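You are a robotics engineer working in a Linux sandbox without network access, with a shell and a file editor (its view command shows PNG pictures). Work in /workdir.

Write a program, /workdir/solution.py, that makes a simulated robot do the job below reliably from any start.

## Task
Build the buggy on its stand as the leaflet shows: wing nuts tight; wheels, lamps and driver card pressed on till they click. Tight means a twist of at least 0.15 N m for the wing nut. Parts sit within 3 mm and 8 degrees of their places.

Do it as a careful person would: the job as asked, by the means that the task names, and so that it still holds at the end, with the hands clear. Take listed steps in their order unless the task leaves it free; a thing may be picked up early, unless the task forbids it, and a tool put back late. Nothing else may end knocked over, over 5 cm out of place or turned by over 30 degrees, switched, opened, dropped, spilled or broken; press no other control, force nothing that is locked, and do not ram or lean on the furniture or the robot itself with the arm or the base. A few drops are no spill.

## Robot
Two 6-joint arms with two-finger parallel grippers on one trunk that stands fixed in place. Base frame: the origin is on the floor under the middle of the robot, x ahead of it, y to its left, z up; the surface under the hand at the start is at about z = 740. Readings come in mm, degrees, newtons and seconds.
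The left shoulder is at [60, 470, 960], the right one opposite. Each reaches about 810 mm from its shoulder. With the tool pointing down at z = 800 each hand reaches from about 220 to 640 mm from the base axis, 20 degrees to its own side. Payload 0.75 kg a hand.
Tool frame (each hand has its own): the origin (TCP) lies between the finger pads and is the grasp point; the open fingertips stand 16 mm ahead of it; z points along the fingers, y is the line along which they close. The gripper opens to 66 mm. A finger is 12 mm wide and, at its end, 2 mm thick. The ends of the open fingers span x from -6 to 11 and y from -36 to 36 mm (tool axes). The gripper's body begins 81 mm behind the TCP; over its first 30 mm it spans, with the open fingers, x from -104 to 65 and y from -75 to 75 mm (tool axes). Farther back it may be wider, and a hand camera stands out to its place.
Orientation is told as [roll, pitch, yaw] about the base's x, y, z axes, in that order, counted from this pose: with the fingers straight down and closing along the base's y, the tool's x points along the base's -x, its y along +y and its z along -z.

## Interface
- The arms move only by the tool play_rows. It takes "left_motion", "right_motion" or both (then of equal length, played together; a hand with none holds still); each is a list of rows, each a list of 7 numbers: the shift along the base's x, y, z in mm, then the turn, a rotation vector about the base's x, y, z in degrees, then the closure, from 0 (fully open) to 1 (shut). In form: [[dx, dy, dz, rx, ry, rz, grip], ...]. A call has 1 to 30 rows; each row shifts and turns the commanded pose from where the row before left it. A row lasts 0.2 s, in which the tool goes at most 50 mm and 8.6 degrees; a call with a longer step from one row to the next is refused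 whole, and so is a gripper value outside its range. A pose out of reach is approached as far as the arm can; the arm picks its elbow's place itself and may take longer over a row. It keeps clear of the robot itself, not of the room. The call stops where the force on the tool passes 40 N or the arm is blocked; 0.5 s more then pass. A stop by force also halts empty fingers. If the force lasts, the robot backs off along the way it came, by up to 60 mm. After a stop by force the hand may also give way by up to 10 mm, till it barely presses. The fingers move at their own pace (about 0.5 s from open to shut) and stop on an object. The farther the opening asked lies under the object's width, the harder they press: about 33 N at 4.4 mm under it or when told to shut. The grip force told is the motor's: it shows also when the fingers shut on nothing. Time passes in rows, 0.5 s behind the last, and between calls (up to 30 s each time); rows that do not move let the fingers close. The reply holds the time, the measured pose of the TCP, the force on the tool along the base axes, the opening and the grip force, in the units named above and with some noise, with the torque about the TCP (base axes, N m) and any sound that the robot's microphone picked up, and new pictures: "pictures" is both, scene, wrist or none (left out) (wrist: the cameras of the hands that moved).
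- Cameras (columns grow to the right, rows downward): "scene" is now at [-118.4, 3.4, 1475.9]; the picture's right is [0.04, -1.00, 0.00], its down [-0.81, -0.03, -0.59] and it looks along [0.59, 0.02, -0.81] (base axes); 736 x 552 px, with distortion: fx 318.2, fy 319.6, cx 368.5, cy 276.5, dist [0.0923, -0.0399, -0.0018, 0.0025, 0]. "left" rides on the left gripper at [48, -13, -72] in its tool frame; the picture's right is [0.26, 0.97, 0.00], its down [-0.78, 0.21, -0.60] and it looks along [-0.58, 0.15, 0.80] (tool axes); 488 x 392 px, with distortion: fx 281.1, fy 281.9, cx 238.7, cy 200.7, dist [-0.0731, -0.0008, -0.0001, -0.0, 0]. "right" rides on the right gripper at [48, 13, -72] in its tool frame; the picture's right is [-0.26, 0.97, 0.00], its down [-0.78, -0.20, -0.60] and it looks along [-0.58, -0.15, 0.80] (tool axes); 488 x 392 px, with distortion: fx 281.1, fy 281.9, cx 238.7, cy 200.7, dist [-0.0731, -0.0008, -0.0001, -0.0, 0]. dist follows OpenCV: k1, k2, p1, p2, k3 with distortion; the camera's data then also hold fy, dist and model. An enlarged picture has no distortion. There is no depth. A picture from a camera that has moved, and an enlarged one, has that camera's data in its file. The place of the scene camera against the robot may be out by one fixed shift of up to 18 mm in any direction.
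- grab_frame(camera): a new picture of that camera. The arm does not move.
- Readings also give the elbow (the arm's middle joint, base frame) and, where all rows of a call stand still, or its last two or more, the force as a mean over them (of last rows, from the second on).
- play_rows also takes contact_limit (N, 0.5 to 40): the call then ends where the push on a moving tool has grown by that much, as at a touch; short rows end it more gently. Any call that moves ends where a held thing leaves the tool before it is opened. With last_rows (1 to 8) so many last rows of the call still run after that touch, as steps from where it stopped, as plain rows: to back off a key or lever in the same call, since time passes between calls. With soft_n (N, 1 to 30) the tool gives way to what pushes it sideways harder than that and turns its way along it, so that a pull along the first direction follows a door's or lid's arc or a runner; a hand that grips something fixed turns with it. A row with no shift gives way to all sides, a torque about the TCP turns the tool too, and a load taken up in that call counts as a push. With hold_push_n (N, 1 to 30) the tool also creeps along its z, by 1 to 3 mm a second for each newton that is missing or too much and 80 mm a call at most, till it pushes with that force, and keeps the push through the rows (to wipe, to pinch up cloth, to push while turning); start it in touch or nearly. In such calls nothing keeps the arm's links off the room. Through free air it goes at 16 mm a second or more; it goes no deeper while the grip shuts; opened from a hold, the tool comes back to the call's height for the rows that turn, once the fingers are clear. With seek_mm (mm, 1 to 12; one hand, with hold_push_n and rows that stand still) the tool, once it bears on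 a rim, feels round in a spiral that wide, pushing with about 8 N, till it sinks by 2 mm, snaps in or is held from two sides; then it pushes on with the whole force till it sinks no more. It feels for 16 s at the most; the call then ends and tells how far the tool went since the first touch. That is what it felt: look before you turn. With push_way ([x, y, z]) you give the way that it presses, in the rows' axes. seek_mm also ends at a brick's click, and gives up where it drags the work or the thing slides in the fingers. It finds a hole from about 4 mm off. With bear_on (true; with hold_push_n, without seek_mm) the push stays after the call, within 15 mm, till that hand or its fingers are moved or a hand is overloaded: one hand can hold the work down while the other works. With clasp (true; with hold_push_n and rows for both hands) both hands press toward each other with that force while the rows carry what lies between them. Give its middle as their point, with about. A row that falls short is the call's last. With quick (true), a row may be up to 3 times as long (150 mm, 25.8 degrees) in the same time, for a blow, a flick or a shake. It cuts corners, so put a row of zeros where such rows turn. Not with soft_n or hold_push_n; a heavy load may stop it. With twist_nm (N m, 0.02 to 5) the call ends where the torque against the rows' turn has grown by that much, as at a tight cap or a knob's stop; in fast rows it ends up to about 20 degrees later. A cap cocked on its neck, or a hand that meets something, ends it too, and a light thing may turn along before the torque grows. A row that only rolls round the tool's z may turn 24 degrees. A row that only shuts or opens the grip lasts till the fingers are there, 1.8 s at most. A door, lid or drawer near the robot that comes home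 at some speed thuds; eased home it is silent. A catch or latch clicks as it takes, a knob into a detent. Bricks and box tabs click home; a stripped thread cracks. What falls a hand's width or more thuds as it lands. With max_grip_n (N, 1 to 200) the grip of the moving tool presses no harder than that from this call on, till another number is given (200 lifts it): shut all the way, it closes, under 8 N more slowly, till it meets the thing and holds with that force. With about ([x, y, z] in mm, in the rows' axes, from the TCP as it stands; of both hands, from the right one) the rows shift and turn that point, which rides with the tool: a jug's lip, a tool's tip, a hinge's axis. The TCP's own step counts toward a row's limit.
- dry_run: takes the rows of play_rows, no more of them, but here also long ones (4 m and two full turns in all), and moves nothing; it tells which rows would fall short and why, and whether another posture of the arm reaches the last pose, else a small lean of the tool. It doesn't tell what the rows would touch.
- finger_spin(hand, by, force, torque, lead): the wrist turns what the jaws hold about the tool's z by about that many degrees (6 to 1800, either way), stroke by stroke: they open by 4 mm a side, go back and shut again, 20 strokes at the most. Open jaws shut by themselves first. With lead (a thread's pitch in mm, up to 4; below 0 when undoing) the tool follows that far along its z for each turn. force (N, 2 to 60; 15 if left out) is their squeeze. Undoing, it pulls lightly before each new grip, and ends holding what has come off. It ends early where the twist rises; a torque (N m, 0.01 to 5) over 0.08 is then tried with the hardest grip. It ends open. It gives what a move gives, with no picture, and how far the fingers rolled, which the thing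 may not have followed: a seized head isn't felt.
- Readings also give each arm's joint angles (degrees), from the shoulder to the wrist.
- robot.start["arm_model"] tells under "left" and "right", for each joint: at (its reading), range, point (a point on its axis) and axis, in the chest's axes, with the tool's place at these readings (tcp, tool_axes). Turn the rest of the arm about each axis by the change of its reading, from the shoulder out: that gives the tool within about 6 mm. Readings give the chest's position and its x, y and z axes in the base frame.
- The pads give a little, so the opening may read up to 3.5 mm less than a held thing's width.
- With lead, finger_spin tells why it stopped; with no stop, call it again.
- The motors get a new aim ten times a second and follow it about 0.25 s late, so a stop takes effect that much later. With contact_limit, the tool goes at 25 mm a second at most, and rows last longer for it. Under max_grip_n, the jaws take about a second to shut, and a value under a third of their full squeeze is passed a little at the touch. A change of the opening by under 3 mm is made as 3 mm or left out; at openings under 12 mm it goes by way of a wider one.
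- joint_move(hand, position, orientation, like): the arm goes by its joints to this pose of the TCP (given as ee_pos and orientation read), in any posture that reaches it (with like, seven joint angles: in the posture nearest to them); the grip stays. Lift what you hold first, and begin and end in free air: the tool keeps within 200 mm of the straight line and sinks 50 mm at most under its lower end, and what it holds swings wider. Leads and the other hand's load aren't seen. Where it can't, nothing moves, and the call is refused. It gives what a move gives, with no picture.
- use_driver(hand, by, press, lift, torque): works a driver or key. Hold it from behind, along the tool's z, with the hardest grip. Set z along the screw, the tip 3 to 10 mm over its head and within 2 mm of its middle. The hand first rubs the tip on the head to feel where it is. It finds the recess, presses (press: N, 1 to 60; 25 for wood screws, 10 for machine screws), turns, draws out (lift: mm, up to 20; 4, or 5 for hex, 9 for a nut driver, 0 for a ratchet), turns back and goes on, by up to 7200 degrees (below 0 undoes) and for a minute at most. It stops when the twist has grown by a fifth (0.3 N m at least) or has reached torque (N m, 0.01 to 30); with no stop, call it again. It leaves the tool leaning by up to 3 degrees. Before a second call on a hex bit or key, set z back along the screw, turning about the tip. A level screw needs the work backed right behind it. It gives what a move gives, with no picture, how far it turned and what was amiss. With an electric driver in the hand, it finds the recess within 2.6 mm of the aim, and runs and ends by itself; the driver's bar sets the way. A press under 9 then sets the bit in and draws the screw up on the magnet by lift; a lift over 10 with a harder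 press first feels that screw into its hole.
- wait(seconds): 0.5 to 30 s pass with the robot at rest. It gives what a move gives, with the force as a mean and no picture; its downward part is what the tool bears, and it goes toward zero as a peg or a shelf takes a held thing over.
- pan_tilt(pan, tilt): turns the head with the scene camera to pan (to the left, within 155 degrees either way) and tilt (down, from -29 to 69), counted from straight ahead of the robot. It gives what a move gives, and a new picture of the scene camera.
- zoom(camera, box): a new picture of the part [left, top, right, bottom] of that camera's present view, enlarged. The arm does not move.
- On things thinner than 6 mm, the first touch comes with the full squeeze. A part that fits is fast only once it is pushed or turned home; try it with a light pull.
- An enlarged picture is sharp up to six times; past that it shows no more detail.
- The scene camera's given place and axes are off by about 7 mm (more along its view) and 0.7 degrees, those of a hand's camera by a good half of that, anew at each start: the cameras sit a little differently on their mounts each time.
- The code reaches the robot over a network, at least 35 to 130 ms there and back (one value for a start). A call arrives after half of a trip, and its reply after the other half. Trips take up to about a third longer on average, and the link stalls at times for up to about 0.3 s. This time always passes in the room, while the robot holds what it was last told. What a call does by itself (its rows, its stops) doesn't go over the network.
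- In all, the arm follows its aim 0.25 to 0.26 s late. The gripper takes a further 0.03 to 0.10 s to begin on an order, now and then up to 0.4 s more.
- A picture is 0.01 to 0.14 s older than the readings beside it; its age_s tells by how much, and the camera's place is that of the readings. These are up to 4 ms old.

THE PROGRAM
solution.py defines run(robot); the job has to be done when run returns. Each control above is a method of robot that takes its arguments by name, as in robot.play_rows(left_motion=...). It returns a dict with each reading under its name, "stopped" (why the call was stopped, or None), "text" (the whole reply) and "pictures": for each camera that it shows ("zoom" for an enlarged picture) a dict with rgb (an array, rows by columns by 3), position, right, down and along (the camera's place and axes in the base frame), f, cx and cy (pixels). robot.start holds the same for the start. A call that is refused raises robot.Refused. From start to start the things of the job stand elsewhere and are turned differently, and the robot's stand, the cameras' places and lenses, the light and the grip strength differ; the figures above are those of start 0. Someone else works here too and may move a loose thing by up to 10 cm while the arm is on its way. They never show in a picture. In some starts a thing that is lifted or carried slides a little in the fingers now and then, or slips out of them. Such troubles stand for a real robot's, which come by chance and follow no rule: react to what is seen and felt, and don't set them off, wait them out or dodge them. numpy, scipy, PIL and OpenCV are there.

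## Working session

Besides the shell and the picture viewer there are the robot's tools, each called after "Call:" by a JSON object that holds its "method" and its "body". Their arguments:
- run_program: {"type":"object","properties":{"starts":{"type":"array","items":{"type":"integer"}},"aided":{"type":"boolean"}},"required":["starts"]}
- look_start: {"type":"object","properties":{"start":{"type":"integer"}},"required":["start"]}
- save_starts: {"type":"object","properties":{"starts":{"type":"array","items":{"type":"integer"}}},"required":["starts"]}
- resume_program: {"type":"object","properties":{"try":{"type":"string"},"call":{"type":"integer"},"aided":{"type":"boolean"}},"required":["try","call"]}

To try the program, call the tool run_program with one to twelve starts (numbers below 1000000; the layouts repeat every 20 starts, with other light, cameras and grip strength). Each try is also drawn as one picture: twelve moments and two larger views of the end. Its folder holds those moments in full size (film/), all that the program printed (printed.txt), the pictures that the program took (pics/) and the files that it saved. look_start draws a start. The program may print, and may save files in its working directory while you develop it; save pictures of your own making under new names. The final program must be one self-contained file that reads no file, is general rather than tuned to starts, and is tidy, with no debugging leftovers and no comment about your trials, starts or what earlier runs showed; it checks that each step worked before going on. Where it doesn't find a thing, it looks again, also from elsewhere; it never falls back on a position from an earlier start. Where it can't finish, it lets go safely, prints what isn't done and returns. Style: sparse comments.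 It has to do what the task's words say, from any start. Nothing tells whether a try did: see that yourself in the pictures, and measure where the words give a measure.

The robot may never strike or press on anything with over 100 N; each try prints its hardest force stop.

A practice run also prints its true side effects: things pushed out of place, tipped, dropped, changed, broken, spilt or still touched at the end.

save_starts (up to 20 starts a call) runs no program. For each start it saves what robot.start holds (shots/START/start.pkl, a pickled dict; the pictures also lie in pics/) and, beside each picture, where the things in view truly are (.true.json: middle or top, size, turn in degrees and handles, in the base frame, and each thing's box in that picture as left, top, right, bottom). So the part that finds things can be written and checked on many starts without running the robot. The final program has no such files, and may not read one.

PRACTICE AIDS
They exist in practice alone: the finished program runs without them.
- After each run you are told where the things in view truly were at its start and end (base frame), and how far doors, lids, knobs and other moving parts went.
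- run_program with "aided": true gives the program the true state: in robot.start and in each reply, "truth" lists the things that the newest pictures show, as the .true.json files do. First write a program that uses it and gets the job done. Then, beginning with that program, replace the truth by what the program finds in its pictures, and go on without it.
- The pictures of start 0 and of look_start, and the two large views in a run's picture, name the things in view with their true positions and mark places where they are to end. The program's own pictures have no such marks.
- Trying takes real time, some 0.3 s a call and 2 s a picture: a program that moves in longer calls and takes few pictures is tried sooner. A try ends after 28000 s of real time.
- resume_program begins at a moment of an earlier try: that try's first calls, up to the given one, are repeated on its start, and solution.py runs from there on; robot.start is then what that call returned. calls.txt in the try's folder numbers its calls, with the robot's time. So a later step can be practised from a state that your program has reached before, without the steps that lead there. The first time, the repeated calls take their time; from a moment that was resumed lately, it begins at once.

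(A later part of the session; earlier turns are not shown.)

```bash
cd /workdir && cat src/81_fit.py
```

```text
# ---------------------------------------------------------------- fitting parts

class Thumb:
    """A free hand's fingertips, to push along `way` on the handiest of some points."""
    POSTURES = np.array([about_z(yaw) @ about_y(-lean) @ DOWN @ about_z(roll) for lean in (0, 12, 25, 38, 50, 62)
                         for yaw in range(0, 360 if lean else 1, 15) for roll in range(0, 360, 30)])

    def __init__(self, cell, arms, points, way, opening=0.0, clear=4.0):
        self.way, self.opening, R = way, opening, self.POSTURES
        corners = vec(*[(x, s * (opening / 2 + 1.5), 0) for x in (-5, 5) for s in BOTH])
        past = (way @ R @ corners.T).max(1)
        T, found = np.tile(np.eye(4), (len(R), 1, 1)), []
        for rank, point in enumerate(points):
            T[:, :3, :3], T[:, :3, 3] = R, point - R @ TIP - np.outer(past, way)
            for arm in arms:
                cost = strain(arm, T) + 1.5 * (1 - R[:, :, 2] @ way) + 0.3 * past + 0.1 * rank
                found += [(cost[i], arm, T[i].copy()) for i in np.argsort(cost)[:3000 // len(points)] if np.isfinite(cost[i])]
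        best, things, hand = (np.inf,), cell.obstacles(), hand_points(opening)
        for cost, arm, T in sorted(found, key=lambda f: f[0]):
            if cost > best[0]:
                break
            other, P = cell.other(arm), apply(shifted(T, -way * clear), hand)
            short = clear - clearance(P, things, HAND_SLACK, clear)
            busy = other.part or other.braced is not None
            if short < 3 and not (busy and clearance(P, other.body() + [(PALM, other.tool)], 0, 30) < 30):
                best = min(best, (cost + 0.35 * short ** 1.5, arm, T), key=lambda b: b[0])
        if len(best) == 1:
            raise Trouble('no fingertip gets to where it has to press')
        self.arm, self.T = best[1:]
        dev.note('thumb', self.arm.name, best[0], apply(self.T, TIP), 'lean', angle(self.T[:3, 2], -Z))  #dev

    def come(self):
        arm, way, T = self.arm, self.way, self.T
        arm.closure = 1 - self.opening / WIDE
        arm.travel(shifted(T, Z * 16 - way * 14))
        arm.look()
        arm.glide(shifted(T, -way * 14), shifted(T, -way * 7), pace=6)
        arm.look()
        arm.glide(shifted(T, -way * 3), pace=4)
        arm.settle(shifted(T, -way * 2), -way)
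        arm.creep(way * 3.5)
        dev.note('thumb off', between(T, arm.tool, apply(T, TIP)))  #dev

    def push(self, force):
        return self.arm.push(force, apply(self.T, TIP))

    def leave(self):
        self.arm.relax()
        self.arm.glide(shifted(self.T, -self.way * 12), shifted(self.T, Z * 18 - self.way * 16), pace=8)


def press(cell, arm, way, at, room, most):
    """Pushes ever harder till something clicks or the hand has gone on by `room`."""
    clicks, start, helper, aim = cell.clicks, apply(arm.tool, TIP), None, way
    arm.push(way * 3, at)
    if abs(way[2]) < 0.5:
        # The board lies loose, so the other hand has to hold it against a level push.
        other, aim = cell.other(arm), way - Z / 8
        spots = [vec(at[0] + x, y * other.side, 0) for x in (0, -25, 25, -50, -75) for y in (215, 180, 250, 290)]
        helper = Thumb(cell, [other], spots, -Z, clear=9)
        helper.come()
    for force in range(6, most + 1, 3):
        if helper:
            helper.push(-Z * 22 - way * (force - 6) / 2)
        stopped = arm.push(aim * force, at)
        dev.note('push', force, 'gone', apply(arm.tool, TIP) - start, 'F', arm.force, helper and (helper.arm.force, apply(helper.arm.tool, TIP) - apply(helper.T, TIP)))  #dev
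        if stopped or cell.clicks > clicks or (apply(arm.tool, TIP) - start) @ way > room:
            break
    arm.relax()
    if helper:
        helper.leave()


def nearest_goal(kind, goal, T):
    """The pose nearest to T in which a part is at its goal."""
    best = max(goal @ kind.twins, key=lambda U: np.trace(U[:3, :3].T @ T[:3, :3]))
    if kind.axis is not None or kind is NUT:
        axis = best[:3, :3] @ (Z if kind is NUT else kind.axis)
        best = motion(np.r_[0, 0, 0, axis * (between(best, T)[3:] @ axis)], best[:3, 3]) @ best
    return best


class Fitting:
    """Brings the part in an arm's hand into its seat. Heights count from where it enters, against the seat's way."""

    def __init__(self, cell, arm, seat, leg):
        self.cell, self.arm, self.seat, self.way = cell, arm, seat, seat.way
        self.goal, self.leave, self.planned = shifted(leg.to, seat.way * seat.drop), leg.leave, arm.grasp
        self.end, self.unseen, self.entered = seat.drop - seat.travel, 0, False
        inward = self.goal[:3, :3].T @ self.way
        self.keys = seat.kind.keys + inward * (seat.kind.shape.points @ inward).max()

    def at(self, height, aside=0.0):
        return shifted(self.goal, aside - self.way * (self.seat.travel + height)) @ self.arm.grasp

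    @property
    def offsets(self):
        return apply(self.arm.load, self.keys) - apply(self.goal, self.keys) + self.way * self.seat.travel

    @property
    def height(self):
        return float(-self.offsets.mean(0) @ self.way)

    def state(self, tag):  #dev
        off = self.offsets  #dev
        dev.note('  ', tag, 'aside', (off - np.outer(off @ self.way, self.way)).mean(0), 'h', -off @ self.way, 'turn', between(self.goal, self.arm.load)[3:], 'F', self.arm.force)  #dev

    def measure(self):
        cell, arm, kind = self.cell, self.arm, self.seat.kind
        view = arm.look()
        self.unseen = 0 if follow_load(cell, arm, view) else self.unseen + 1
        chassis = follow_chassis(cell, arm, view)
        self.goal = nearest_goal(kind, chassis @ self.seat.T, arm.load)
        dev.snap(view, arm.body()[2:] + [(CHASSIS, chassis)], [t for t in cell.things() if t[0] is not CHASSIS] + arm.body()[:2], 'ins')  #dev
        self.state('seen')  #dev

    def check_grasp(self):
        """A part that has slid in the fingers may no longer reach its seat."""
        arm = self.arm
        if self.unseen > 2:
            raise Trouble(f'the {self.seat.name} is not seen in the fingers')
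        if norm(between(self.planned, arm.grasp, apply(arm.grasp, TIP)) * (1, 1, 1, 0.3, 0.3, 0.3)) > 3:
            T, self.planned = self.at(self.end), arm.grasp
            leave = stance(arm, T, arm.width, arm.body(T)[2:], self.cell.obstacles(), self.way, 3 - self.end, HELD)
            if leave is None:
                raise Trouble(f'the {self.seat.name} has slid in the fingers')
            self.leave = leave

    def come(self):
        self.arm.travel(shifted(self.at(8), Z * 14))
        self.measure()

    def enter(self, depth=1.2):
        """Tries lightly, again and again, till the part has gone in by `depth`."""
        arm, way = self.arm, self.way
        rng = np.random.default_rng(len(self.cell.failures))
        for attempt in range(24):
            self.check_grasp()
            slant = arm.slant(self.goal[:3, 3], way, BOTH[attempt // 6 % 2])
            aside = np.cross(way, rng.normal(size=3)) * min(0.6, 0.03 * attempt)
            lift = [shifted(arm.tool, -way * 5)] if self.height < 3 else []
            arm.glide(*lift, self.at(0, aside - slant * 8), self.at(0, aside - slant * 4.5), pace=5)
            self.state('glide')  #dev
            if attempt % 3 == 0:
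                self.measure()
            for _ in range(3):
                if self.height > 2.2:
                    arm.creep(arm.onward(aside - slant * max(1.4, self.height - 4) - self.offsets.mean(0), slant))
                    self.state('creep')  #dev
            step = arm.onward(aside - self.offsets.mean(0), slant)
            miss = self.offsets + step - aside
            if self.height > -depth and np.linalg.norm(np.cross(miss, way), axis=1).max() > self.seat.room + 0.6:
                continue
            arm.creep(step + way * (depth + 2))
            self.state('stroke')  #dev
            if self.height < -depth:
                self.measure()
                if self.height < -depth and self.lower():
                    dev.note('ENTERED', self.seat.name, attempt)  #dev
                    self.entered = True
                    return
        self.cell.failures.append((arm, self.at(self.end)))
        raise Trouble(f'the {self.seat.name} does not go in')

    def lower(self):
        """Slides the part on as far as it goes freely. If it jams, draws it out again."""
        for beyond in (1.5, 3, 4):
            self.arm.glide(self.at(self.end - beyond), pace=4)
            self.measure()
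            if self.height < self.end + (4 if self.seat.click else 1.5):
                return True
        self.arm.glide(self.at(3), pace=4)
        return False


def insert(cell, arm, seat, leg):
    part, fitting, clicks = arm.part, Fitting(cell, arm, seat, leg), cell.clicks
    fitting.come()
    try:
        fitting.enter()
        dev.checkpoint(cell, 'entered', fitting=fitting, arm=arm)  #dev
        if seat.click and cell.clicks == clicks:
            press(cell, arm, seat.way, arm.load[:3, 3], fitting.height - fitting.end + 4.5, 21)
    except Trouble as trouble:
        # A part that has gone in, or has left the fingers here, is looked for in its seat.
        dev.note('trouble in insert', trouble)  #dev
        arm.relax()
        if arm.part and not fitting.entered:
            arm.glide(fitting.at(8), pace=4)
            raise
    part.T = nearest_goal(seat.kind, cell.chassis @ seat.T, arm.load)
    part.seat, seat.part, seat.fast = seat, part, seat.click and cell.clicks > clicks
    let_go(arm, fitting.leave)


def standing_out(cell, arm, seat, view):
    """By how much a part stands out of its seat; None if the view does not show it there."""
    part, way, best = seat.part, seat.way, None
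    goal = nearest_goal(seat.kind, follow_chassis(cell, arm, view) @ seat.T, part.T)
    for out in (0, 4, 8):
        T = shifted(goal, -way * out)
        fit = track([view], [(seat.kind.shape, T)], cell.things(part) + arm.body(), T[:3, 3], spread(0.8 + abs(way), 1.5), 300)
        if best is None or fit.quality > best[0].quality + 0.06:
            best = fit, fit.M @ T
        if fit.quality > 0.6:
            break
    fit, T = best
    off = apply(T, seat.kind.keys) - apply(goal, seat.kind.keys)
    dev.note('PLACED', seat.name, between(goal, T), 'out', -off @ way, fit.quality, fit.points)  #dev
    dev.snap(view, [(seat.kind.shape, T)], cell.things(part) + arm.body(), 'placed')  #dev
    if fit.quality > 0.4 and fit.points > 20 and np.linalg.norm(np.cross(off, way), axis=1).max() < 3:
        return float(-off.mean(0) @ way)
    return None


def examine(cell, arm, seat):
    """By how much a part stands out of its seat, seen from where the hand is and if need be from elsewhere."""
    seen = [standing_out(cell, arm, seat, arm.look())]
    for arm in (arm, cell.other(arm)):
        if seen[-1] is None or seen[-1] > 2 and len(seen) == 1 and seat.kind is not NUT:
            T = cell.vantage(arm, seat.part.centre, 170)[0]
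            if T is not None:
                arm.travel(T)
                seen.append(standing_out(cell, arm, seat, arm.look()))
    seen = [out for out in seen if out is not None]
    if not seen:
        seat.part.seat, seat.part, seat.fast = None, None, False
        raise Trouble(f'the {seat.name} is not in its seat')
    return min(seen)


def press_home(cell, seat, out):
    """Presses on a part that stands out of its seat or has not clicked. Returns the arm that did."""
    kind, way, part, clicks = seat.kind, seat.way, seat.part, cell.clicks
    goal, part.T = part.T, shifted(part.T, -way * max(out, 0))
    centre = apply(part.T, kind.keys.mean(0))
    spot = centre + way * (((apply(part.T, kind.shape.points) - centre) @ way).min() if kind is not MAST else 0)
    try:
        thumb = Thumb(cell, cell.arms, [spot + Z * -0.7 * (kind is LAMP)], way, 5.0 * (kind is LAMP))
        thumb.come()
    finally:
        part.T = goal
    press(cell, thumb.arm, way, spot, out + 8, 30 if seat.click else 9)
    thumb.leave()
    seat.fast = seat.fast or seat.click and cell.clicks > clicks
    return thumb.arm
```

```bash
cd /workdir && cat src/50_find.py
```

```text
# ---------------------------------------------------------------- finding things

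def tones(rgb):
    return np.log(np.asarray(rgb, np.float32) + np.float32(BLACK)) @ TONE.T.astype(np.float32)


def mosaic(pics):
    """One view from enlarged pictures that the same camera took without moving."""
    f = max(p['f'] for p in pics)
    spans = [(f / p['f'], vec(p['cx'], p['cy']), vec(*p['rgb'].shape[1::-1])) for p in pics]
    centre = np.max([c * k for k, c, _ in spans], 0)
    size = tuple(int(n) for n in centre + np.max([(wh - c) * k for k, c, wh in spans], 0))
    rgb, valid = np.zeros(size[::-1] + (3,), np.uint8), np.zeros(size[::-1], np.uint8)
    for p, (k, c, _) in zip(pics, spans):
        A = np.c_[np.eye(2) * k, centre - c * k]
        here = cv2.warpAffine(np.ones(p['rgb'].shape[:2], np.uint8), A, size, flags=cv2.INTER_NEAREST) > 0
        rgb[here] = cv2.warpAffine(np.ascontiguousarray(p['rgb']), A, size, borderMode=cv2.BORDER_REPLICATE)[here]
        valid[here] = 1
    view = View(dict(pics[0], rgb=rgb, f=f, cx=centre[0], cy=centre[1]))
    view.valid = valid
    return view


def mat_pose(view):
    """The board's pose in the frame of the view, from the largest blue patch; None if there is no such patch."""
    tone = tones(view.smooth)
    blue = (tone[..., 1] < -0.2) & (np.abs(tone[..., 2]) < 0.25 * -tone[..., 1])
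    blue = cv2.morphologyEx(blue.astype(np.uint8), cv2.MORPH_OPEN, np.ones((3, 3), np.uint8))
    outlines = cv2.findContours(blue, cv2.RETR_EXTERNAL, cv2.CHAIN_APPROX_SIMPLE)[0]
    if not outlines:
        return None
    P = view.on_level(max(outlines, key=cv2.contourArea)[:, 0].astype(float), MAT_HEIGHT)
    centre, size, yaw = cv2.minAreaRect(P[:, :2].astype(np.float32))
    if np.abs(np.sort(size) / (2 * MAT) - 1).max() > 0.15:
        return None
    return pose((*centre, MAT_HEIGHT), rot(Z * ((yaw + (90 if size[0] > size[1] else 0) + 90) % 180 - 90)))


def heights(things, xy, sign=1):
    """The level of the things' top (or, with sign -1, underside) at these places."""
    eye = vec(*xy.mean(0), sign * 1e6)
    rays = np.c_[xy, np.zeros(len(xy))] - eye
    rays /= np.linalg.norm(rays, axis=1)[:, None]
    return eye[2] + rays[:, 2] * cast(things, eye, rays)[0]


def lying(kind, rest, at, yaw):
    return pose(at, about_z(yaw)) @ kind.rests[rest]


def settle(kind, T, things):
    """The pose in which a part let go near T comes to lie on the things, and whether it lies on one level."""
    centre = apply(T, kind.shape.solids[0].centre)
    rest = max(kind.rests, key=lambda R: R[2, :3] @ T[2, :3])
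    up = T[:3, :3] @ rest[2, :3]
    T = motion(np.r_[0, 0, 0, unit(np.cross(up, Z)) * angle(up, Z)], centre) @ T
    T = shifted(T, -Z * apply(T, kind.shape.points)[:, 2].min())
    if kind is MAST and T[2, 2] > 0.9:
        return T, True
    t = np.arange(-kind.shape.radius, kind.shape.radius, 1.5)
    xy = np.stack(np.meshgrid(t, t), -1).reshape(-1, 2) + apply(T, kind.shape.centre)[:2]
    under = heights([(kind.shape, T)], xy, -1)
    xy, under = xy[under < 1e3], under[under < 1e3]
    floor = np.maximum(heights(things, xy), TABLE_Z)
    rise, arms = floor - under, xy - centre[:2]
    low = floor[under < 1.5]
    if np.ptp(low) < 0.5 and rise.max() < low.max() + 0.1:
        return shifted(T, Z * low.max()), True
    best = linprog([1, 0, 0], -np.c_[np.ones(len(xy)), arms], -rise, bounds=[(None, None), (-0.3, 0.3), (-0.3, 0.3)]).x
    return motion(np.r_[0, 0, best[0], best[2] / RAD, -best[1] / RAD, 0], centre * (1, 1, 0)) @ T, False


def leeway(kind, level, shift, turn):
    """How a part at rest may differ from its pose."""
    tip = 2.0 if kind in (NUT, CARD, MAST) else 0.15
    return spread((shift, shift, 0.1), (tip, tip, turn)) if level else spread((shift, shift, 1.0), (2.5, 2.5, turn))


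class Finder:
    """Tells parts in a view by their colours, against the things that are already known."""

    def __init__(self, view, known, near, radius):
        self.view, self.known, self.maps = view, list(known), {}
        scale = view.f / norm(view.T[:3, 3] - near)
        self.step = step = max(1, int(scale / 0.62))
        self.scale = scale / step
        self.tone = tones(view.smooth[::step, ::step])
        self.uv = np.stack(np.meshgrid(np.arange(0, view.w, step), np.arange(0, view.h, step)), -1).astype(float)
        size = self.tone.shape[:2]
        self.rays = view.rays(self.uv.reshape(-1, 2))
        self.depth, colour, who = cast(self.known, view.T[:3, 3], self.rays)
        colour[who < 0] = TABLE
        expect = tones(colour).reshape(*size, 3)
        seen = (view.valid[::step, ::step] > 0) & (who >= 0).reshape(size)
        self.floor = view.on_level(self.uv.reshape(-1, 2), 0).reshape(*size, 3)
        self.field = (self.rays[:, 2] < -0.2).reshape(size) & (np.linalg.norm(self.floor[..., :2] - near[:2], axis=-1) < radius)
        flats = [seen & (np.abs(colour - c).sum(1) < 1).reshape(size) for c in (BLUE, TABLE)]
        off, rim = self.tone - expect, (np.abs(self.floor[..., :2]) < MAT + 45).all(-1)
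        casts = [np.median(off[m & rim], 0) for m in flats if (m & rim).sum() > 200] or [np.zeros(3)]
        self.tone -= casts[-1]
        expect[flats[0]] += casts[0] - casts[-1]
        off = self.tone - expect
        plain = ((flats[0] | flats[1]) & (np.abs(off) < (0.4, 0.1, 0.07)).all(-1)).astype(np.float32)
        self.tone[..., 0] -= cv2.blur(off[..., 0] * plain, (61, 61)) / (cv2.blur(plain, (61, 61)) + 0.02)
        self.usual = np.zeros(size, np.float32)
        for shift in ((0, 0), (1, 0), (-1, 0), (0, 1), (0, -1)):
            off = self.tone - np.roll(expect, shift, (0, 1))
            shade = np.clip(-off[..., 0], 0, None)
            width = np.where(flats[0] | flats[1], 1.0, 2.0)
            misfit = (off[..., 1] ** 2 / (0.07 + 0.1 * shade) ** 2 + off[..., 2] ** 2 / 0.05 ** 2) / width ** 2
            light = 12 / width ** 2 * np.exp(-0.5 * (off[..., 0] / 0.07 / width) ** 2) + 0.4 * np.exp(-(shade / 0.8) ** 2) * (shade > 0)
            self.usual = np.maximum(self.usual, light * np.exp(-0.5 * misfit))
        self.usual[~seen] = 1.0

    def likeness(self, colour):
        """For each pixel, the chance that it shows this colour and not what is known to be there."""
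        key = tuple(colour)
        if key not in self.maps:
            want = tones(colour * 0.85)
            width = vec(0.38, 0.1, 0.06) + vec(0, 0.2, 0.14) * norm(want[1:])
            self.maps[key] = np.exp((self.tone - want) ** 2 @ (-0.5 / width ** 2).astype(np.float32))
        return self.maps[key] / (self.maps[key] + self.usual + 0.04)

    def stencil(self, kind, T):
        """Points on the seen side of a part, with their colours, and points just outside its outline."""
        eye, centre, r = self.view.T[:3, 3], apply(T, kind.shape.centre), kind.shape.radius + 5
        ahead = unit(centre - eye)
        u = unit(np.cross(ahead, self.view.T[:3, 0]))
        gap = max(1.2, r / 22)
        t = np.arange(-r, r, gap)
        plane = (centre + t[:, None, None] * u + t[:, None] * np.cross(ahead, u)).reshape(-1, 3)
        rays = (plane - eye) / np.linalg.norm(plane - eye, axis=1)[:, None]
        dist, colour, who = cast([(kind.shape, T)], eye, rays, shade=0)
        away = cv2.distanceTransform((who < 0).reshape(len(t), -1).astype(np.uint8), cv2.DIST_L2, 3).ravel() * gap
        inner, outer = np.nonzero((who == 0) & (colour.max(1) > 30))[0], np.nonzero((away > 2) & (away < 2.3 + 1.3 * gap))[0]
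        inner, outer = [i[np.linspace(0, len(i) - 1, min(n, len(i))).astype(int)] for i, n in ((inner, 80), (outer, 50))]
        return eye + rays[inner] * dist[inner, None], colour[inner], plane[outer]

    def layers(self, kind):
        colours = np.unique([s.colour for s in kind.shape.solids if s.colour.max() > 30], axis=0)
        stack = np.array([self.likeness(c) for c in colours])
        blend = np.minimum(1, stack.sum(0))
        return colours, np.concatenate([0.88 * stack + 0.12 * blend, [1 - blend]])

    def match(self, layers, inner, colour, outer):
        """How well stencils, given as points in the world, lie on the picture: 1 at best."""
        colours, stack = layers
        which = np.r_[np.abs(colour[:, None] - colours).sum(2).argmin(1), np.full(outer.shape[-2], len(colours))]
        uv = np.rint(self.view.project(np.concatenate([inner, outer], -2))[0] / self.step).astype(int)
        value = stack[which, np.clip(uv[..., 1], 0, stack.shape[1] - 1), np.clip(uv[..., 0], 0, stack.shape[2] - 1)]
        members = which[:, None] == np.arange(len(stack))
        counts = members.sum(0)
        means = value @ members / np.maximum(counts, 1)
        return np.exp(np.log(0.05 + means[..., :-1]) @ counts[:-1] / max(len(colour), 1)) * (0.25 + 0.75 * means[..., -1] ** 2)

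    def spots(self, kind, layers, count):
        """Pixels where the body of such a part may be."""
        reach = (np.abs(self.floor[..., :2]) < MAT + (130, 200)).all(-1) & (self.floor[..., 0] > -MAT[0] - 55)
        reach &= self.field & ((self.floor[..., 0] < MAT[0] + 35) | (np.abs(self.floor[..., 1]) > 270))
        r = int(kind.shape.radius * self.scale)
        colours, stack = layers
        share = (self.stencil(kind, kind.rests[-1])[1][:, None] == colours).all(2).mean(0)
        tint = np.exp(sum(w * np.log(cv2.blur(layer, (r | 1,) * 2) + 0.01) for w, layer in zip(share, stack)))
        tint = cv2.GaussianBlur((tint * cv2.blur(stack[-1], (4 * r | 1,) * 2) ** 3).astype(np.float32), (0, 0), r / 4) * reach
        size = np.sort(kind.shape.his[0] - kind.shape.los[0])[1] * self.scale
        body, found = cv2.blur(1 - stack[-1], (int(0.6 * size) | 1,) * 2), []
        body[(self.uv / self.step % max(1, round(size / 7))).any(-1)] = 0
        for _ in range(count + 7):
            away = np.linalg.norm(self.uv - self.uv.reshape(-1, 2)[tint.argmax()], axis=-1) / self.step
            here = (away < r + 2) & (body > 0.3) & reach
            found.append(self.uv[here][np.argsort(-body[here])[:150]])
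            tint[away < r + 2] = 0
        return np.concatenate(found)

    def guesses(self, kind, layers, uv):
        """The likeliest poses for a part of this kind, best first."""
        found, eye = [], self.view.T[:3, 3]
        for rest, R in enumerate(kind.rests):
            height = apply(R, kind.shape.solids[0].centre)[2]
            floor = np.maximum(heights(self.known[:1], self.view.on_level(uv, height)[:, :2]), TABLE_Z).clip(max=0)
            at = self.view.on_level(uv, height + floor) - Z * height
            if kind is MAST and R[2, 2] > 0.9:
                at = MAST_HOLDER[None]
            bearing = np.arctan2(at[:, 1] - eye[1], at[:, 0] - eye[0])
            middle = np.argsort(bearing)[len(at) // 2]
            spins = Rotation.from_rotvec(np.outer(bearing[middle] - bearing, Z)).as_matrix()
            upright = [S for S in kind.twins if R[2, :3] @ S[:3, :3] @ R[2, :3] > 0.99]
            for yaw in np.arange(0, 360 / len(upright), 15 if kind.shape.radius < 40 else 7.5):
                inner, colour, outer = self.stencil(kind, lying(kind, rest, at[middle], yaw))
                value = self.match(layers, (inner - at[middle]) @ spins + at[:, None], colour,
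                                   (outer - at[middle]) @ spins + at[:, None])
                for _ in range(5):
                    i = value.argmax()
                    found.append((value[i], rest, at[i], yaw + (bearing[i] - bearing[middle]) / RAD))
                    value[np.linalg.norm(at - at[i], axis=1) < 14] = 0
        found.sort(key=lambda g: -g[0])
        return [(v, lying(kind, rest, at, yaw)) for v, rest, at, yaw in found if v > max(0.15, 0.4 * found[0][0])]

    def judge(self, kind, layers, T):
        """How sure it is that a part lies near T, and the pose that fits best."""
        eye = self.view.T[:3, 3]
        steps = np.linspace(-1, 1, 17)
        for size in (0.3, 0.3, 0.12):
            S, level = settle(kind, T, self.known)
            old, new = apply(T, kind.shape.centre), apply(S, kind.shape.centre)
            centre = old + (old - eye) * (new[2] - old[2]) / (old[2] - eye[2])
            T = shifted(S, centre - new)
            inner, colour, outer = self.stencil(kind, T)
            best, reach = np.zeros(3), size * (kind.shape.radius + 5)
            for way in [vec(*a[:2] * reach, 0) for a in T[:3, :3].T if abs(a[2]) < 0.8] + [Z * 10]:
                moves = best + np.outer(steps, way)
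                spins = Rotation.from_rotvec(np.outer(-moves[:, 2] * RAD, Z)).as_matrix()
                at = centre + moves[:, None] * (1, 1, 0)
                value = self.match(layers, (inner - centre) @ spins + at, colour, (outer - centre) @ spins + at)
                best = moves[(value - 0.01 * steps ** 2).argmax()]
            T = motion(vec(*best[:2], 0, 0, 0, best[2]), centre) @ T
        T, level = settle(kind, T, self.known)
        fit = track([self.view], [(kind.shape, T)], self.known, apply(T, kind.shape.centre), leeway(kind, level, 1.5, 5), 120)
        T = fit.M @ T
        return math.sqrt(self.match(layers, *self.stencil(kind, T)) * (0.2 + 0.8 * fit.quality)), T

    def take(self, kind, T):
        """Counts a found part among the known things."""
        self.known.append((kind.shape, T))
        covered = cast([(kind.shape, T)], self.view.T[:3, 3], self.rays)[2].reshape(self.usual.shape) == 0
        self.usual[cv2.dilate(covered.astype(np.uint8), np.ones((3, 3), np.uint8)) > 0] = 8

    def find(self, kind, count, but=(), least=0.45):
        """The poses of up to `count` parts of this kind, the surest first, but none at the points given."""
        layers = self.layers(kind)
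        uv = self.spots(kind, layers, count + len(but))
        guesses = self.guesses(kind, layers, uv) if len(uv) else []
        judged, apart = [], max(14.0, 0.7 * kind.shape.radius)
        taken = list(but) + [apply(T, shape.centre) for shape, T in self.known if shape is kind.shape]
        while guesses and len(judged) < count + 3:
            spot = apply(guesses[0][1], kind.shape.centre)
            here = [norm(apply(T, kind.shape.centre) - spot) < apart for _, T in guesses]
            rivals = []
            for (value, T), same in zip(guesses, here):
                if same and value > 0.65 * guesses[0][0] and len(rivals) < 6 and all(kind.turn(T, U) > 20 for U in rivals):
                    rivals.append(T)
            judged.append(max((self.judge(kind, layers, T) for T in rivals), key=lambda j: j[0]))
            guesses = [g for g, same in zip(guesses, here) if not same]
        found = []
        self.last = getattr(self, 'last', [])  #dev
        for sure, T in sorted(judged, key=lambda j: -j[0]):
            centre = apply(T, kind.shape.centre)
            if len(found) < count and sure > least and all(norm(centre - p) > 0.8 * apart for p in taken):
                self.take(kind, T)
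                found.append(T)
                taken.append(centre)
                self.last.append((kind.name, sure))  #dev
            elif sure > 0.42: self.last.append(('_', sure))  #dev
        return found
```

```bash
cd /workdir && cat src/20_solids.py src/30_vision.py; cat lib.py t23.py t43.py
```

```text
# ---------------------------------------------------------------- solids

class Solid:
    """A convex solid lofted through rings of points."""

    def __init__(self, rings, colour, curved=False, trust=1.0):
        V = np.array(rings, float)
        K, N = V.shape[:2]
        self.points, self.colour, self.trust = V.reshape(-1, 3), vec(*colour), trust
        self.centre = (self.points.min(0) + self.points.max(0)) / 2
        self.radius = np.linalg.norm(self.points - self.centre, axis=1).max()
        W = np.roll(V, -1, 1)
        n = np.cross(W[1:] - V[:-1], V[1:] - W[:-1]).reshape(-1, 3)
        on = np.r_[V[:-1].reshape(-1, 3), V[0, :1], V[-1, :1]]
        n = np.r_[n, [np.cross(V[k], W[k]).sum(0) for k in (0, -1)]]
        n /= np.linalg.norm(n, axis=1)[:, None]
        n *= np.sign(((on - self.points.mean(0)) * n).sum(1))[:, None]
        self.n, self.d = n, (n * on).sum(1)
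        side = np.arange((K - 1) * N).reshape(K - 1, N)
        caps = np.full((1, N), (K - 1) * N)
        self.a = np.r_[V.reshape(-1, 3), V[:-1].reshape(-1, 3)]
        self.b = np.r_[W.reshape(-1, 3), V[1:].reshape(-1, 3)]
        self.n1 = n[np.r_[np.r_[caps, side].ravel(), side.ravel()]]
        self.n2 = n[np.r_[np.r_[side, caps + 1].ravel(), np.roll(side, 1, 1).ravel()]]
        self.smooth = np.full(len(self.a), curved)
        self.smooth[:N] = self.smooth[(K - 1) * N:K * N] = False


AXES = {'x': [2, 0, 1], 'y': [0, 2, 1], 'z': [0, 1, 2]}


def prism(outline, lo, hi, colour, axis='z', **kw):
    return Solid([np.c_[outline, np.full(len(outline), h)][:, AXES[axis]] for h in (lo, hi)], colour, **kw)


def box(x0, x1, y0, y1, z0, z1, colour, **kw):
    return prism([(x0, y0), (x1, y0), (x1, y1), (x0, y1)], z0, z1, colour, **kw)


def lathe(at, profile, colour, axis='z', sides=20, **kw):
    t = np.arange(sides) * 2 * math.pi / sides
    grow = 2 / (1 + math.cos(math.pi / sides))
    rings = [np.c_[at[0] + grow * r * np.cos(t), at[1] + grow * r * np.sin(t), np.full(sides, h)] for r, h in profile]
    return Solid([ring[:, AXES[axis]] for ring in rings], colour, curved=True, **kw)


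def rod(at, r, lo, hi, colour, axis='z', **kw):
    return lathe(at, [(r, lo), (r, hi)], colour, axis, **kw)


def skin(solid, gap):
    """Points all over a solid that has two rings."""
    low, high = np.split(solid.points, 2)
    points = []
    for t in np.linspace(0, 1, int(np.linalg.norm(high - low, axis=1).max() / gap) + 2):
        ring = low + (high - low) * t
        for size in np.linspace(1, 0, int(solid.radius / 2 / gap) + 2 if t in (0, 1) else 1):
            loop = ring.mean(0) + (ring - ring.mean(0)) * size
            for a, b in zip(loop, np.roll(loop, -1, 0)):
                points.append(np.linspace(a, b, int(norm(b - a) / gap) + 1, endpoint=False))
    points = np.concatenate(points)
    return points[np.unique(np.rint(points / gap * 3), axis=0, return_index=True)[1]]


class Shape:
    """Convex solids, and lines drawn on level ground, in one frame."""

    def __init__(self, solids, lines=(), shiny=False):
        self.solids, self.shiny = solids, shiny
        self.centres = np.array([s.centre for s in solids])
        self.radii = np.array([s.radius for s in solids])
        self.points = np.concatenate([s.points for s in solids])
        self.los, self.his = [np.array([f(s.points, 0) for s in solids]) for f in (np.min, np.max)]
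        self.lo, self.hi = self.los.min(0), self.his.max(0)
        self.centre = (self.lo + self.hi) / 2
        self.radius = np.linalg.norm(self.points - self.centre, axis=1).max()
        cols = [np.concatenate([getattr(s, k) for s in solids]) for k in ('a', 'b', 'n1', 'n2', 'smooth')]
        cols.append(np.concatenate([np.full(len(s.a), s.trust) for s in solids]))
        cols.append(np.zeros(len(cols[0]), bool))
        if len(lines):
            L, m = np.array(lines, float), len(lines)
            up = np.tile(Z, (m, 1))
            more = [L[:, 0], L[:, 1], up, up, np.zeros(m, bool), np.ones(m), np.ones(m, bool)]
            cols = [np.concatenate(c) for c in zip(cols, more)]
        a, b = cols[:2]
        cuts = np.ceil(np.linalg.norm(b - a, axis=1) / 16 + 1e-9).astype(int) * (cols[5] > 0)
        i = np.repeat(np.arange(len(a)), cuts)
        k = np.arange(len(i)) - np.repeat(np.cumsum(cuts) - cuts, cuts)
        step = (b - a)[i] / cuts[i, None]
        self.source, self.span = i, np.c_[k, k + 1] / cuts[i, None]
        self.a, self.b = a[i] + step * k[:, None], a[i] + step * (k[:, None] + 1)
        self.n1, self.n2, self.smooth, self.trust, self.line = [c[i] for c in cols[2:]]


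def cast(things, origin, rays, shade=0.34):
    """Distance, shaded colour and index of the first thing that each unit ray meets."""
    dist = np.full(len(rays), np.inf)
    colour = np.full((len(rays), 3), 128.0)
    who = np.full(len(rays), -1)
    for k, (shape, T) in enumerate(things):
        R = T[:3, :3]
        o, D = (origin - T[:3, 3]) @ R, rays @ R
        c = shape.centre - o
        near = np.nonzero(c @ c - np.maximum(D @ c, 0) ** 2 < shape.radius ** 2)[0]
        if not len(near):
            continue
        C = shape.centres - o
        close = (C * C).sum(1) - np.maximum(D[near] @ C.T, 0) ** 2 < shape.radii ** 2
        for j in np.nonzero(close.any(0))[0]:
            s, i = shape.solids[j], near[close[:, j]]
            slope = D[i] @ s.n.T
            slope[slope == 0] = 1e-12
            t = (s.d - s.n @ o) / slope
            entry = np.where(slope < 0, t, -np.inf)
            face = entry.argmax(1)
            t_in = entry[np.arange(len(i)), face]
            hit = (t_in < np.where(slope > 0, t, np.inf).min(1)) & (t_in > 0) & (t_in < dist[i])
            i = i[hit]
            dist[i], who[i] = t_in[hit], k
            colour[i] = s.colour * (1 - shade + shade * np.maximum(s.n[face[hit]] @ R[2], 0))[:, None]
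    return dist, colour, who
# ---------------------------------------------------------------- vision

# Brightness counts for less than hue, so that shadows make weak edges.
TONE = np.array([[0.29, 0.29, 0.29], [0.71, 0.0, -0.71], [-0.41, 0.82, -0.41]])
BLACK = 14.0


def camera_pose(pic):
    u, _, vt = np.linalg.svd(np.array([pic['right'], pic['down'], pic['along']], float).T)
    return pose(pic['position'], u @ vt)


class View:
    """A picture without distortion, and the pose T of its camera."""

    def __init__(self, pic, T=None):
        rgb = np.ascontiguousarray(pic['rgb'])
        self.h, self.w = rgb.shape[:2]
        self.f, self.c = float(pic['f']), vec(pic['cx'], pic['cy'])
        self.valid = np.ones((self.h, self.w), np.uint8)
        if pic.get('dist') is not None:
            K = np.array([[self.f, 0, self.c[0]], [0, pic.get('fy', self.f), self.c[1]], [0, 0, 1]])
            new = np.array([[self.f, 0, self.c[0]], [0, self.f, self.c[1]], [0, 0, 1]])
            maps = cv2.initUndistortRectifyMap(K, vec(*pic['dist']), None, new, (self.w, self.h), cv2.CV_32FC1)
            rgb = cv2.remap(rgb, *maps, cv2.INTER_CUBIC, borderMode=cv2.BORDER_REPLICATE)
            self.valid = cv2.remap(self.valid, *maps, cv2.INTER_NEAREST)
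        self.rgb = rgb
        self.smooth = cv2.GaussianBlur(rgb.astype(np.float32), (0, 0), 0.8)
        self.T = camera_pose(pic) if T is None else T

    def project(self, P):
        Q = (np.asarray(P, float) - self.T[:3, 3]) @ self.T[:3, :3]
        return Q[..., :2] * self.f / np.maximum(Q[..., 2:], 1e-3) + self.c, Q[..., 2]

    def rays(self, uv):
        D = np.c_[(np.atleast_2d(uv) - self.c) / self.f, np.ones(len(np.atleast_2d(uv)))]
        return D / np.linalg.norm(D, axis=1)[:, None] @ self.T[:3, :3].T

    def on_level(self, uv, z):
        D = self.rays(uv)
        return self.T[:3, 3] + D * ((z - self.T[2, 3]) / D[:, 2])[:, None]

    def inside(self, uv, margin=0):
        return ((uv >= margin) & (uv <= vec(self.w, self.h) - 1 - margin)).all(-1)

    def sample(self, uv):
        uv = np.asarray(uv, np.float32)
        return cv2.remap(self.smooth, uv[..., 0], uv[..., 1], cv2.INTER_LINEAR, borderMode=cv2.BORDER_REPLICATE)


class Edges:
    """Visible edge points of the movers in a view, and how well each fits at every sideways offset."""

    def __init__(self, view, movers, others, reach, count):
        self.view, self.n = view, 0
        eye = view.T[:3, 3]
        rows = []
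        for k, (s, T) in enumerate(movers):
            to = apply(inv(T), eye) - s.a
            f1, f2 = (to * s.n1).sum(1) > 0, (to * s.n2).sum(1) > 0
            i = np.nonzero(np.where(s.smooth, f1 != f2, f1 | f2))[0]
            rows.append(np.c_[apply(T, s.a[i]), apply(T, s.b[i]), s.trust[i], s.line[i], np.full(len(i), k), i])
        E = np.concatenate(rows)
        (ua, za), (ub, zb) = view.project(E[:, :3]), view.project(E[:, 3:6])
        keep = (za > 15) & (zb > 15) & (view.inside(ua) | view.inside(ub) | view.inside((ua + ub) / 2))
        E, along = E[keep], (ub - ua)[keep]
        length = np.linalg.norm(along, axis=1)
        share = length * np.where(E[:, 7], 0.5, 1.0)
        if share.sum() < 30:
            return
        ends = np.cumsum(share)
        gap = max(2.5, ends[-1] / (2 * count))
        at = np.arange(gap / 2, ends[-1], gap)
        i = np.searchsorted(ends, at)
        part = 1 - (ends[i] - at) / share[i]
        E, tangent = E[i], along[i] / length[i, None]
        P = E[:, :3] + (E[:, 3:6] - E[:, :3]) * part[:, None]
        uv, depth = view.project(P)
        normal = tangent[:, ::-1] * (1, -1)
        line = E[:, 7] > 0
        off = np.where(line, 3.0, 1.3)[:, None] * normal
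        dist, colour, who = cast(movers + others, eye, view.rays(np.r_[uv, uv - off, uv + off]))
        n = len(P)
        tone = np.log(colour + BLACK) @ TONE.T
        expect = tone[2 * n:] - tone[n:2 * n]
        strength = np.linalg.norm(expect, axis=1)
        own = (who[n:2 * n] == E[:, 8]) | (who[2 * n:] == E[:, 8])
        shiny = np.array([s.shiny for s, _ in movers])[E[:, 8].astype(int)]
        keep = view.inside(uv, 3) & own & (dist[:n] > np.linalg.norm(P - eye, axis=1) - 0.4)
        keep &= np.where(line, (strength < 0.05) & (depth < 2.2 * view.f), (strength > 0.1) | shiny)
        keep[keep] = view.valid[uv[keep, 1].astype(int), uv[keep, 0].astype(int)] > 0
        self.n = int(keep.sum())
        if not self.n:
            return
        self.P, self.uv, self.normal, self.line = P[keep], uv[keep], normal[keep], line[keep]
        self.owner, self.edge, self.part = E[keep, 8].astype(int), E[keep, 9].astype(int), part[keep]
        self.reach = reach
        self.shiny = shiny[keep]
        strength[keep] = np.where(self.shiny, np.where(who[n:2 * n] == who[2 * n:], 0.4, 0.55)[keep], strength[keep])
        self.weight = E[keep, 6] * np.where(self.line, 0.8, np.minimum(1, strength[keep] / 0.55) ** 2)
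        self.rate(tangent[keep], expect[keep], strength[keep], depth[keep])

    def rate(self, tangent, expect, strength, depth):
        steps = np.arange(-self.reach - 4, self.reach + 5)
        grid = self.uv[:, None] + steps[:, None] * self.normal[:, None]
        rgb = sum(self.view.sample(grid + t * tangent[:, None]) for t in (-1.5, 0, 1.5)) / 3 + BLACK
        way = expect / np.maximum(strength, 1e-6)[:, None]
        log = np.log(rgb)
        jump = (log[:, 6:-2] - log[:, 2:-6]) @ TONE.T
        good = np.einsum('nsc,nc->ns', jump, way)
        size = np.linalg.norm(jump, axis=2) + 1e-6
        score = np.minimum(1, np.maximum(good, 0) / np.clip(0.45 * strength, 0.1, 0.5)[:, None]) * (good / size) ** 2
        mix = (way @ TONE)[:, None] / (rgb[:, 6:-2] + rgb[:, 2:-6])
        d = rgb[:, 2:] - rgb[:, :-2]
        left, mid, right = [(d[:, 2 + j:d.shape[1] - 4 + j] * mix).sum(2) for j in range(3)]
        if self.shiny.any():
            # Bare metal may look bright or dark.
            score[self.shiny] = np.minimum(1, size[self.shiny] / 0.4)
            slope = np.linalg.norm((d / (rgb[:, 2:] + rgb[:, :-2]) ** 0.5)[self.shiny] @ TONE.T, axis=2)
            left[self.shiny], mid[self.shiny], right[self.shiny] = [slope[:, 2 + j:slope.shape[1] - 4 + j] for j in range(3)]
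        if self.line.any():
            grey = log[self.line] @ vec(0.45, 0.4, 0.15)
            m = grey.shape[1]
            wide = (self.view.f / depth[self.line] > 3)[:, None]
            rise = np.where(wide, grey[:, 4:-4] - np.maximum(grey[:, :-8], grey[:, 8:]),
                            grey[:, 4:-4] - np.maximum(grey[:, 2:-6], grey[:, 6:-2]))
            score[self.line] = np.clip((rise - 0.008) / 0.04, 0, 1)
            left[self.line], mid[self.line], right[self.line] = [grey[:, 3 + j:m - 5 + j] for j in range(3)]
        peak = (mid >= left) & (mid > right) & self.view.inside(grid[:, 4:-4], 1)
        self.score = np.where(peak, score, 0).astype(np.float32)
        self.offset = steps[4:-4] + np.clip(0.5 * (right - left) / np.maximum(2 * mid - left - right, 1e-9), -0.5, 0.5)

    def slopes(self):
        """Sideways picture motion of each point, in pixels for a shift along the world's axes."""
        v = self.view
        Q = (self.P - v.T[:3, 3]) @ v.T[:3, :3]
        return np.c_[self.normal, -(self.normal * Q[:, :2]).sum(1) / Q[:, 2]] * (v.f / Q[:, 2:]) @ v.T[:3, :3].T

    def jacobian(self, about):
        g = self.slopes()
        return np.c_[g, np.cross(self.P - about, g) * RAD]


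def search(score, weight, J, start, rng):
    """The best of many guesses z (in prior deviations) for edges that move by J (z - start)."""
    reach = score.shape[1] // 2
    rows = np.arange(len(J))[:, None] * (2 * reach + 3)
    scale = np.sqrt((J ** 2).sum(1) @ weight / weight.sum())
    best, size = start[None], np.eye(6)
    _, sv, vt = np.linalg.svd(J * np.sqrt(weight / weight.sum())[:, None], full_matrices=False)
    for blur, guesses in ((max(scale / 4, 1.5), 1500), (max(scale / 8, 1.2), 900), (max(scale / 16, 1.0), 900), (1.0, 600)):
        k = np.exp(-0.5 * (np.arange(-reach, reach + 1)[:, None] - np.arange(-reach, reach + 1)) ** 2 / blur ** 2)
        soft = np.minimum(score @ k.astype(np.float32), 1)
        soft = np.pad((soft - soft.mean(1, keepdims=True)) * weight[:, None].astype(np.float32), ((0, 0), (1, 1))).ravel()
        for _ in range(2):
            z = np.r_[best, best[rng.integers(len(best), size=guesses)] + rng.normal(size=(guesses, 6)) @ size]
            at = np.clip(np.rint(J @ (z - start).T), -reach - 1, reach + 1).astype(int) + reach + 1
            value = soft[rows + at].sum(0) / weight.sum() - 0.004 * (z ** 2).sum(1)
            best = z[np.argsort(-value)[:12]]
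            size = np.minimum(0.7, 0.8 * blur / np.maximum(sv, 1e-9))[:, None] * vt
    return best[0]


class Fit:
    def __init__(self, M, quality=0.0, points=0, cov=None):
        self.M, self.quality, self.points, self.cov = M, quality, points, cov


def track(views, movers, others, about, prior, count=500, wide=True, z=np.zeros(6)):
    """The motion M of the movers that best lays their edges on the views; prior is a covariance root."""
    rng = np.random.default_rng(0)
    fit = Fit(np.eye(4), cov=prior @ prior.T)
    for stage in range(0 if wide else 1, 3):
        d = prior @ z
        M = motion(d, about)
        moved = [(s, M @ T) for s, T in movers]
        reach = 6
        if stage == 0:
            eye = views[0].T[:3, 3]
            far = max(40.0, min(norm(apply(T, s.centre) - eye) for s, T in movers))
            arm = min(max(norm(apply(T, s.centre) - about) + s.radius for s, T in movers), far)
            sway = np.abs(prior[:3]).max() + np.abs(prior[3:]).max() * RAD * arm
            reach = int(np.clip(3 * sway * max(v.f for v in views) / far, 8, 90))
        found = [e for e in (Edges(v, moved, others, reach, count) for v in views) if e.n]
        if sum(e.n for e in found) < 12:
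            return fit
        J = np.concatenate([e.jacobian(about + d[:3]) for e in found]) @ prior
        score, offset, weight = [np.concatenate([getattr(e, k) for e in found]) for k in ('score', 'offset', 'weight')]
        start = z.copy()
        if stage == 0:
            z = search(score, weight, J, start, rng)
        rows = np.arange(len(J))
        for width in ((3.0, 2.0, 1.5), (2.5, 1.5, 1.0, 1.0), (1.2, 0.9, 0.8))[stage]:
            miss = offset - (J @ (z - start))[:, None]
            pull = score * np.exp(-0.5 * (miss / width) ** 2)
            pick = pull.argmax(1)
            w = pull[rows, pick] * weight
            # Errors of neighbouring points are alike, so many points count as few.
            w = w * min(1.0, 60 / max(w.sum(), 1e-6)) / 0.6 ** 2
            H = J.T @ (J * w[:, None]) + np.eye(6)
            z = z + np.linalg.solve(H, J.T @ (w * miss[rows, pick]) - z)
        met = (score * np.exp(-0.5 * (miss / 1.5) ** 2)).max(1)
        fit = Fit(motion(prior @ z, about), float(met @ weight / weight.sum()), float(weight.sum()),
                  prior @ np.linalg.inv(H) @ prior.T)
    return fit
import glob,os,sys
sys.path.insert(0,'/workdir')
import dev
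for _f in sorted(glob.glob('/workdir/src/*.py')):
    exec(compile(open(_f).read(),_f,'exec'))
import pickle
from tools_m import montage
np.set_printoptions(precision=2,suppress=True,linewidth=170)
def overlay(v,movers,others=(),scale=1,count=1500):
    im=cv2.resize(v.rgb[...,::-1],None,fx=scale,fy=scale,interpolation=cv2.INTER_CUBIC)
    e=Edges(v,list(movers),list(others),4,count)
    if e.n:
        met=(e.score*np.exp(-.5*(e.offset/1.5)**2)).max(1)
        for p,m in zip(e.uv,met):
            cv2.circle(im,tuple(int(round(((x+.5)*scale-.5)*16)) for x in p),12,(0,255,0) if m>.4 else (0,0,255),-1,cv2.LINE_AA,4)
    return im
def render(v,things):
    uv=np.stack(np.meshgrid(np.arange(v.w),np.arange(v.h)),-1).reshape(-1,2).astype(float)
    return cast(things,v.T[:3,3],v.rays(uv))[1].reshape(v.h,v.w,3).astype(np.uint8)[...,::-1].copy()
def ortho(v,x0,x1,y0,y1,z,s):
    xs=np.arange(x1,x0,-1/s);ys=np.arange(y1,y0,-1/s)
    P=np.stack(np.broadcast_arrays(xs[:,None],ys[None,:],z),-1).astype(float)
    uv=v.project(P)[0].astype(np.float32)
    return cv2.remap(v.rgb[...,::-1],uv[...,0],uv[...,1],cv2.INTER_CUBIC)
def lastrun(s=None):
    return sorted(glob.glob('/workdir/runs/*_start%s'%('*' if s is None else s)))[-1]
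def loadpic(f):
    import json
    d=json.load(open(f[:-4]+'.json')); d['rgb']=cv2.imread(f)[...,::-1].copy(); return d

def loadsnap(f):
    d=pickle.load(open(f,'rb'))
    v=View(dict(rgb=cv2.imdecode(d['png'],1)[...,::-1],f=d['f'],cx=d['c'][0],cy=d['c'][1]),d['T'])
    return v,[(eval(n),T) for n,T in d['movers']],[(eval(n),T) for n,T in d['others']]
def moves(run):
    out=[]
    with open(glob.glob('/workdir/runs/'+run+'*')[0]+'/moves.pkl','rb') as f:
        while True:
            try: m=pickle.load(f)
            except EOFError: return out
            m['qa']=inverse(m['side'],m['aims'])[0]; J=forward(m['side'],m['after'])[1]
            m['tau']=-(J[:3].T@m['F']/RAD/1000+J[3:].T@m['M']); m['gap']=m['qa'][-1]-m['after']; out.append(m)
def scatter(series,w=460,h=300,title=''):
    im=np.full((h,w,3),255,np.uint8); from plot import COL
    xs=np.concatenate([s[0] for s in series]);ys=np.concatenate([s[1] for s in series])
    x0,x1,y0,y1=*np.percentile(xs,(.3,99.7)),*np.percentile(ys,(.3,99.7))
    def ticks(a,b):
        st=10**np.floor(np.log10((b-a)/2+1e-9)); st*=5 if (b-a)/st>14 else 2 if (b-a)/st>7 else 1
        return np.arange(np.ceil(a/st)*st,b,st)
    fx=lambda x:35+(x-x0)/(x1-x0+1e-9)*(w-45); fy=lambda y:h-18-(y-y0)/(y1-y0+1e-9)*(h-28)
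    for y in ticks(y0,y1): cv2.line(im,(30,int(fy(y))),(w,int(fy(y))),(225,225,225)); cv2.putText(im,'%g'%round(y,3),(0,int(fy(y))+3),0,.33,(0,0,0))
    for x in ticks(x0,x1): cv2.line(im,(int(fx(x)),0),(int(fx(x)),h-14),(225,225,225)); cv2.putText(im,'%g'%round(x,3),(int(fx(x))-8,h-3),0,.33,(0,0,0))
    for k,(x,y) in enumerate(series):
        for a,b in zip(x,y): cv2.circle(im,(int(fx(a)*16),int(fy(b)*16)),24,COL[k%6],-1,cv2.LINE_AA,4)
    cv2.putText(im,title,(40,14),0,.5,(0,0,0)); return im
def ck(path):
    return dev.load('/workdir/runs/'+path,None,globals())[0]
from lib import *
from t19 import CXY,K
import sys,time
class FA:
    def __init__(s,name,side,B): s.name,s.side,s.board=name,side,B
out=pickle.load(open('tmp/found.pkl','rb'))
for a in sys.argv[1:]:
    s,*sl=map(int,a.split(':')); sl=vec(*(sl+[0,0])[:2],0)
    B=pose(vec(CXY[s][0]-5,CXY[s][1],749)-sl); arms=[FA('left',1,B),FA('right',-1,B)]
    base=[(BOARD,np.eye(4))]
    parts=[[K[n],settle(K[n],T,base)[0] if n in('bumper','lamp') else T] for n,T in out[s][1]]; done=[]; line=[]; t0=time.time()
    for p in parts:
        if p[0] is WHEEL and p[1][1,1]*p[1][1,3]<0: p[1]=pose(p[1][:3,3],about_z(180)@p[1][:3,:3])
        if (abs(apply(p[1],p[0].shape.centre)[:2])>MAT).any(): p[1]=settle(p[0],shifted(p[1],sl),base)[0]
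    for seat in make_seats():
        c=[p for p in parts if p[0] is seat.kind]; goal=ON_STAND@seat.T
        if not c: done.append((seat.kind.shape,goal)); line.append('?'); continue
        p=min(c,key=lambda p:norm(p[1][:3,3]-goal[:3,3])); parts=[x for x in parts if x is not p]
        things=[(BOARD,np.eye(4)),(CHASSIS,ON_STAND),(ROOM,pose(sl)),(TRUNK,inv(B))]+done+[(k.shape,T) for k,T in parts]
        goals=[shifted(goal,Z*seat.drop)@pose(R=R) for R in turns(Z,15,180 if seat.kind is NUT else 1)]
        t=time.time()
        for spare in(1,HELD):
            leg=Planner(seat.kind,arms,things,spare=spare).plan(p[1],goals,seat.way,seat.travel-seat.drop)
            if leg: break
        nm=''.join(w[0] for w in seat.name.split()[:-1])+seat.name.split()[-1][:3]
        if leg is None: line.append(nm+':NONE')
        else:
            info,places,G=leg.info; e=info[-1][2]; T=places[int(e[0])]@G[int(e[2])%len(G)]; sk=int(info[0][2][4])
            if leg.cost>3 or spare<1: line.append('%s:%s%.0f/%.0f°'%(nm,''.join(i[0] for i in info[::2]),leg.cost,angle(T[:3,2],-Z))+('[%.0fs]'%(time.time()-t) if time.time()-t>5 else '')+('!'*(spare<1))+(str(Planner.SKEWS[sk]) if sk else ''))
        done.append((seat.kind.shape,goal))
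    print(a,B[:2,3].astype(int),'%.0fs'%(time.time()-t0),' '.join(line),flush=True)
# t43.py layout seat : why a plan fails
from lib import *
from t19 import CXY,K
from t23f import setup
s,idx=int(sys.argv[1]),int(sys.argv[2])
arms,seat,p,things,goals=setup(s,idx)
kind=seat.kind; tb=Grasps.of(kind)
print(seat.name,'at',p[1][:3,3],'up',p[1][2,:3],'x',p[1][:3,0],'y',p[1][:3,1],len(tb.G))
for tag,poses,floor,ent in(('take',[p[1]],TABLE_Z,()),('leave',goals,0,(seat.way,seat.travel-seat.drop+3))):
  for arm in arms:
    rows=[];n0=n1=0;dmin=999;seen=set()
    for P in poses:
      for S in kind.twins:
        T=P@S@tb.G; ok=off_ground(T,floor); c=strain(arm,T); n0+=ok.sum(); dmin=min(dmin,inverse(arm.side,arm.board@T[ok])[1].min(initial=999))
        for k in np.nonzero(ok&np.isfinite(c))[0]:
            key=tuple(T[k].round(1).ravel())
            if key in seen: continue
            seen.add(key)
            n1+=1; st=stance(arm,T[k],tb.width[k],[(kind.shape,P@S)],things,*ent)
            rows.append((st is None,c[k]+(st.cost if st else 0),k,angle(T[k,:3,2],-Z),clearance(apply(T[k],hand_points(tb.width[k]+5)),things,HAND_SLACK,4),inverse(arm.side,arm.board@T[k])[1]))
    rows.sort(key=lambda r:(r[0],r[1] if not r[0] else -r[4]))
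    print(tag,arm.name,'offground',n0,'dmin %.0f'%dmin,'reach',n1,'ok',sum(not r[0] for r in rows),' '.join('%s%d:c%.1f/%.0f°/room%.1f/d%.0f'%('x' if r[0] else '',r[2],r[1],r[3],r[4],r[5]) for r in rows[:5]))
```

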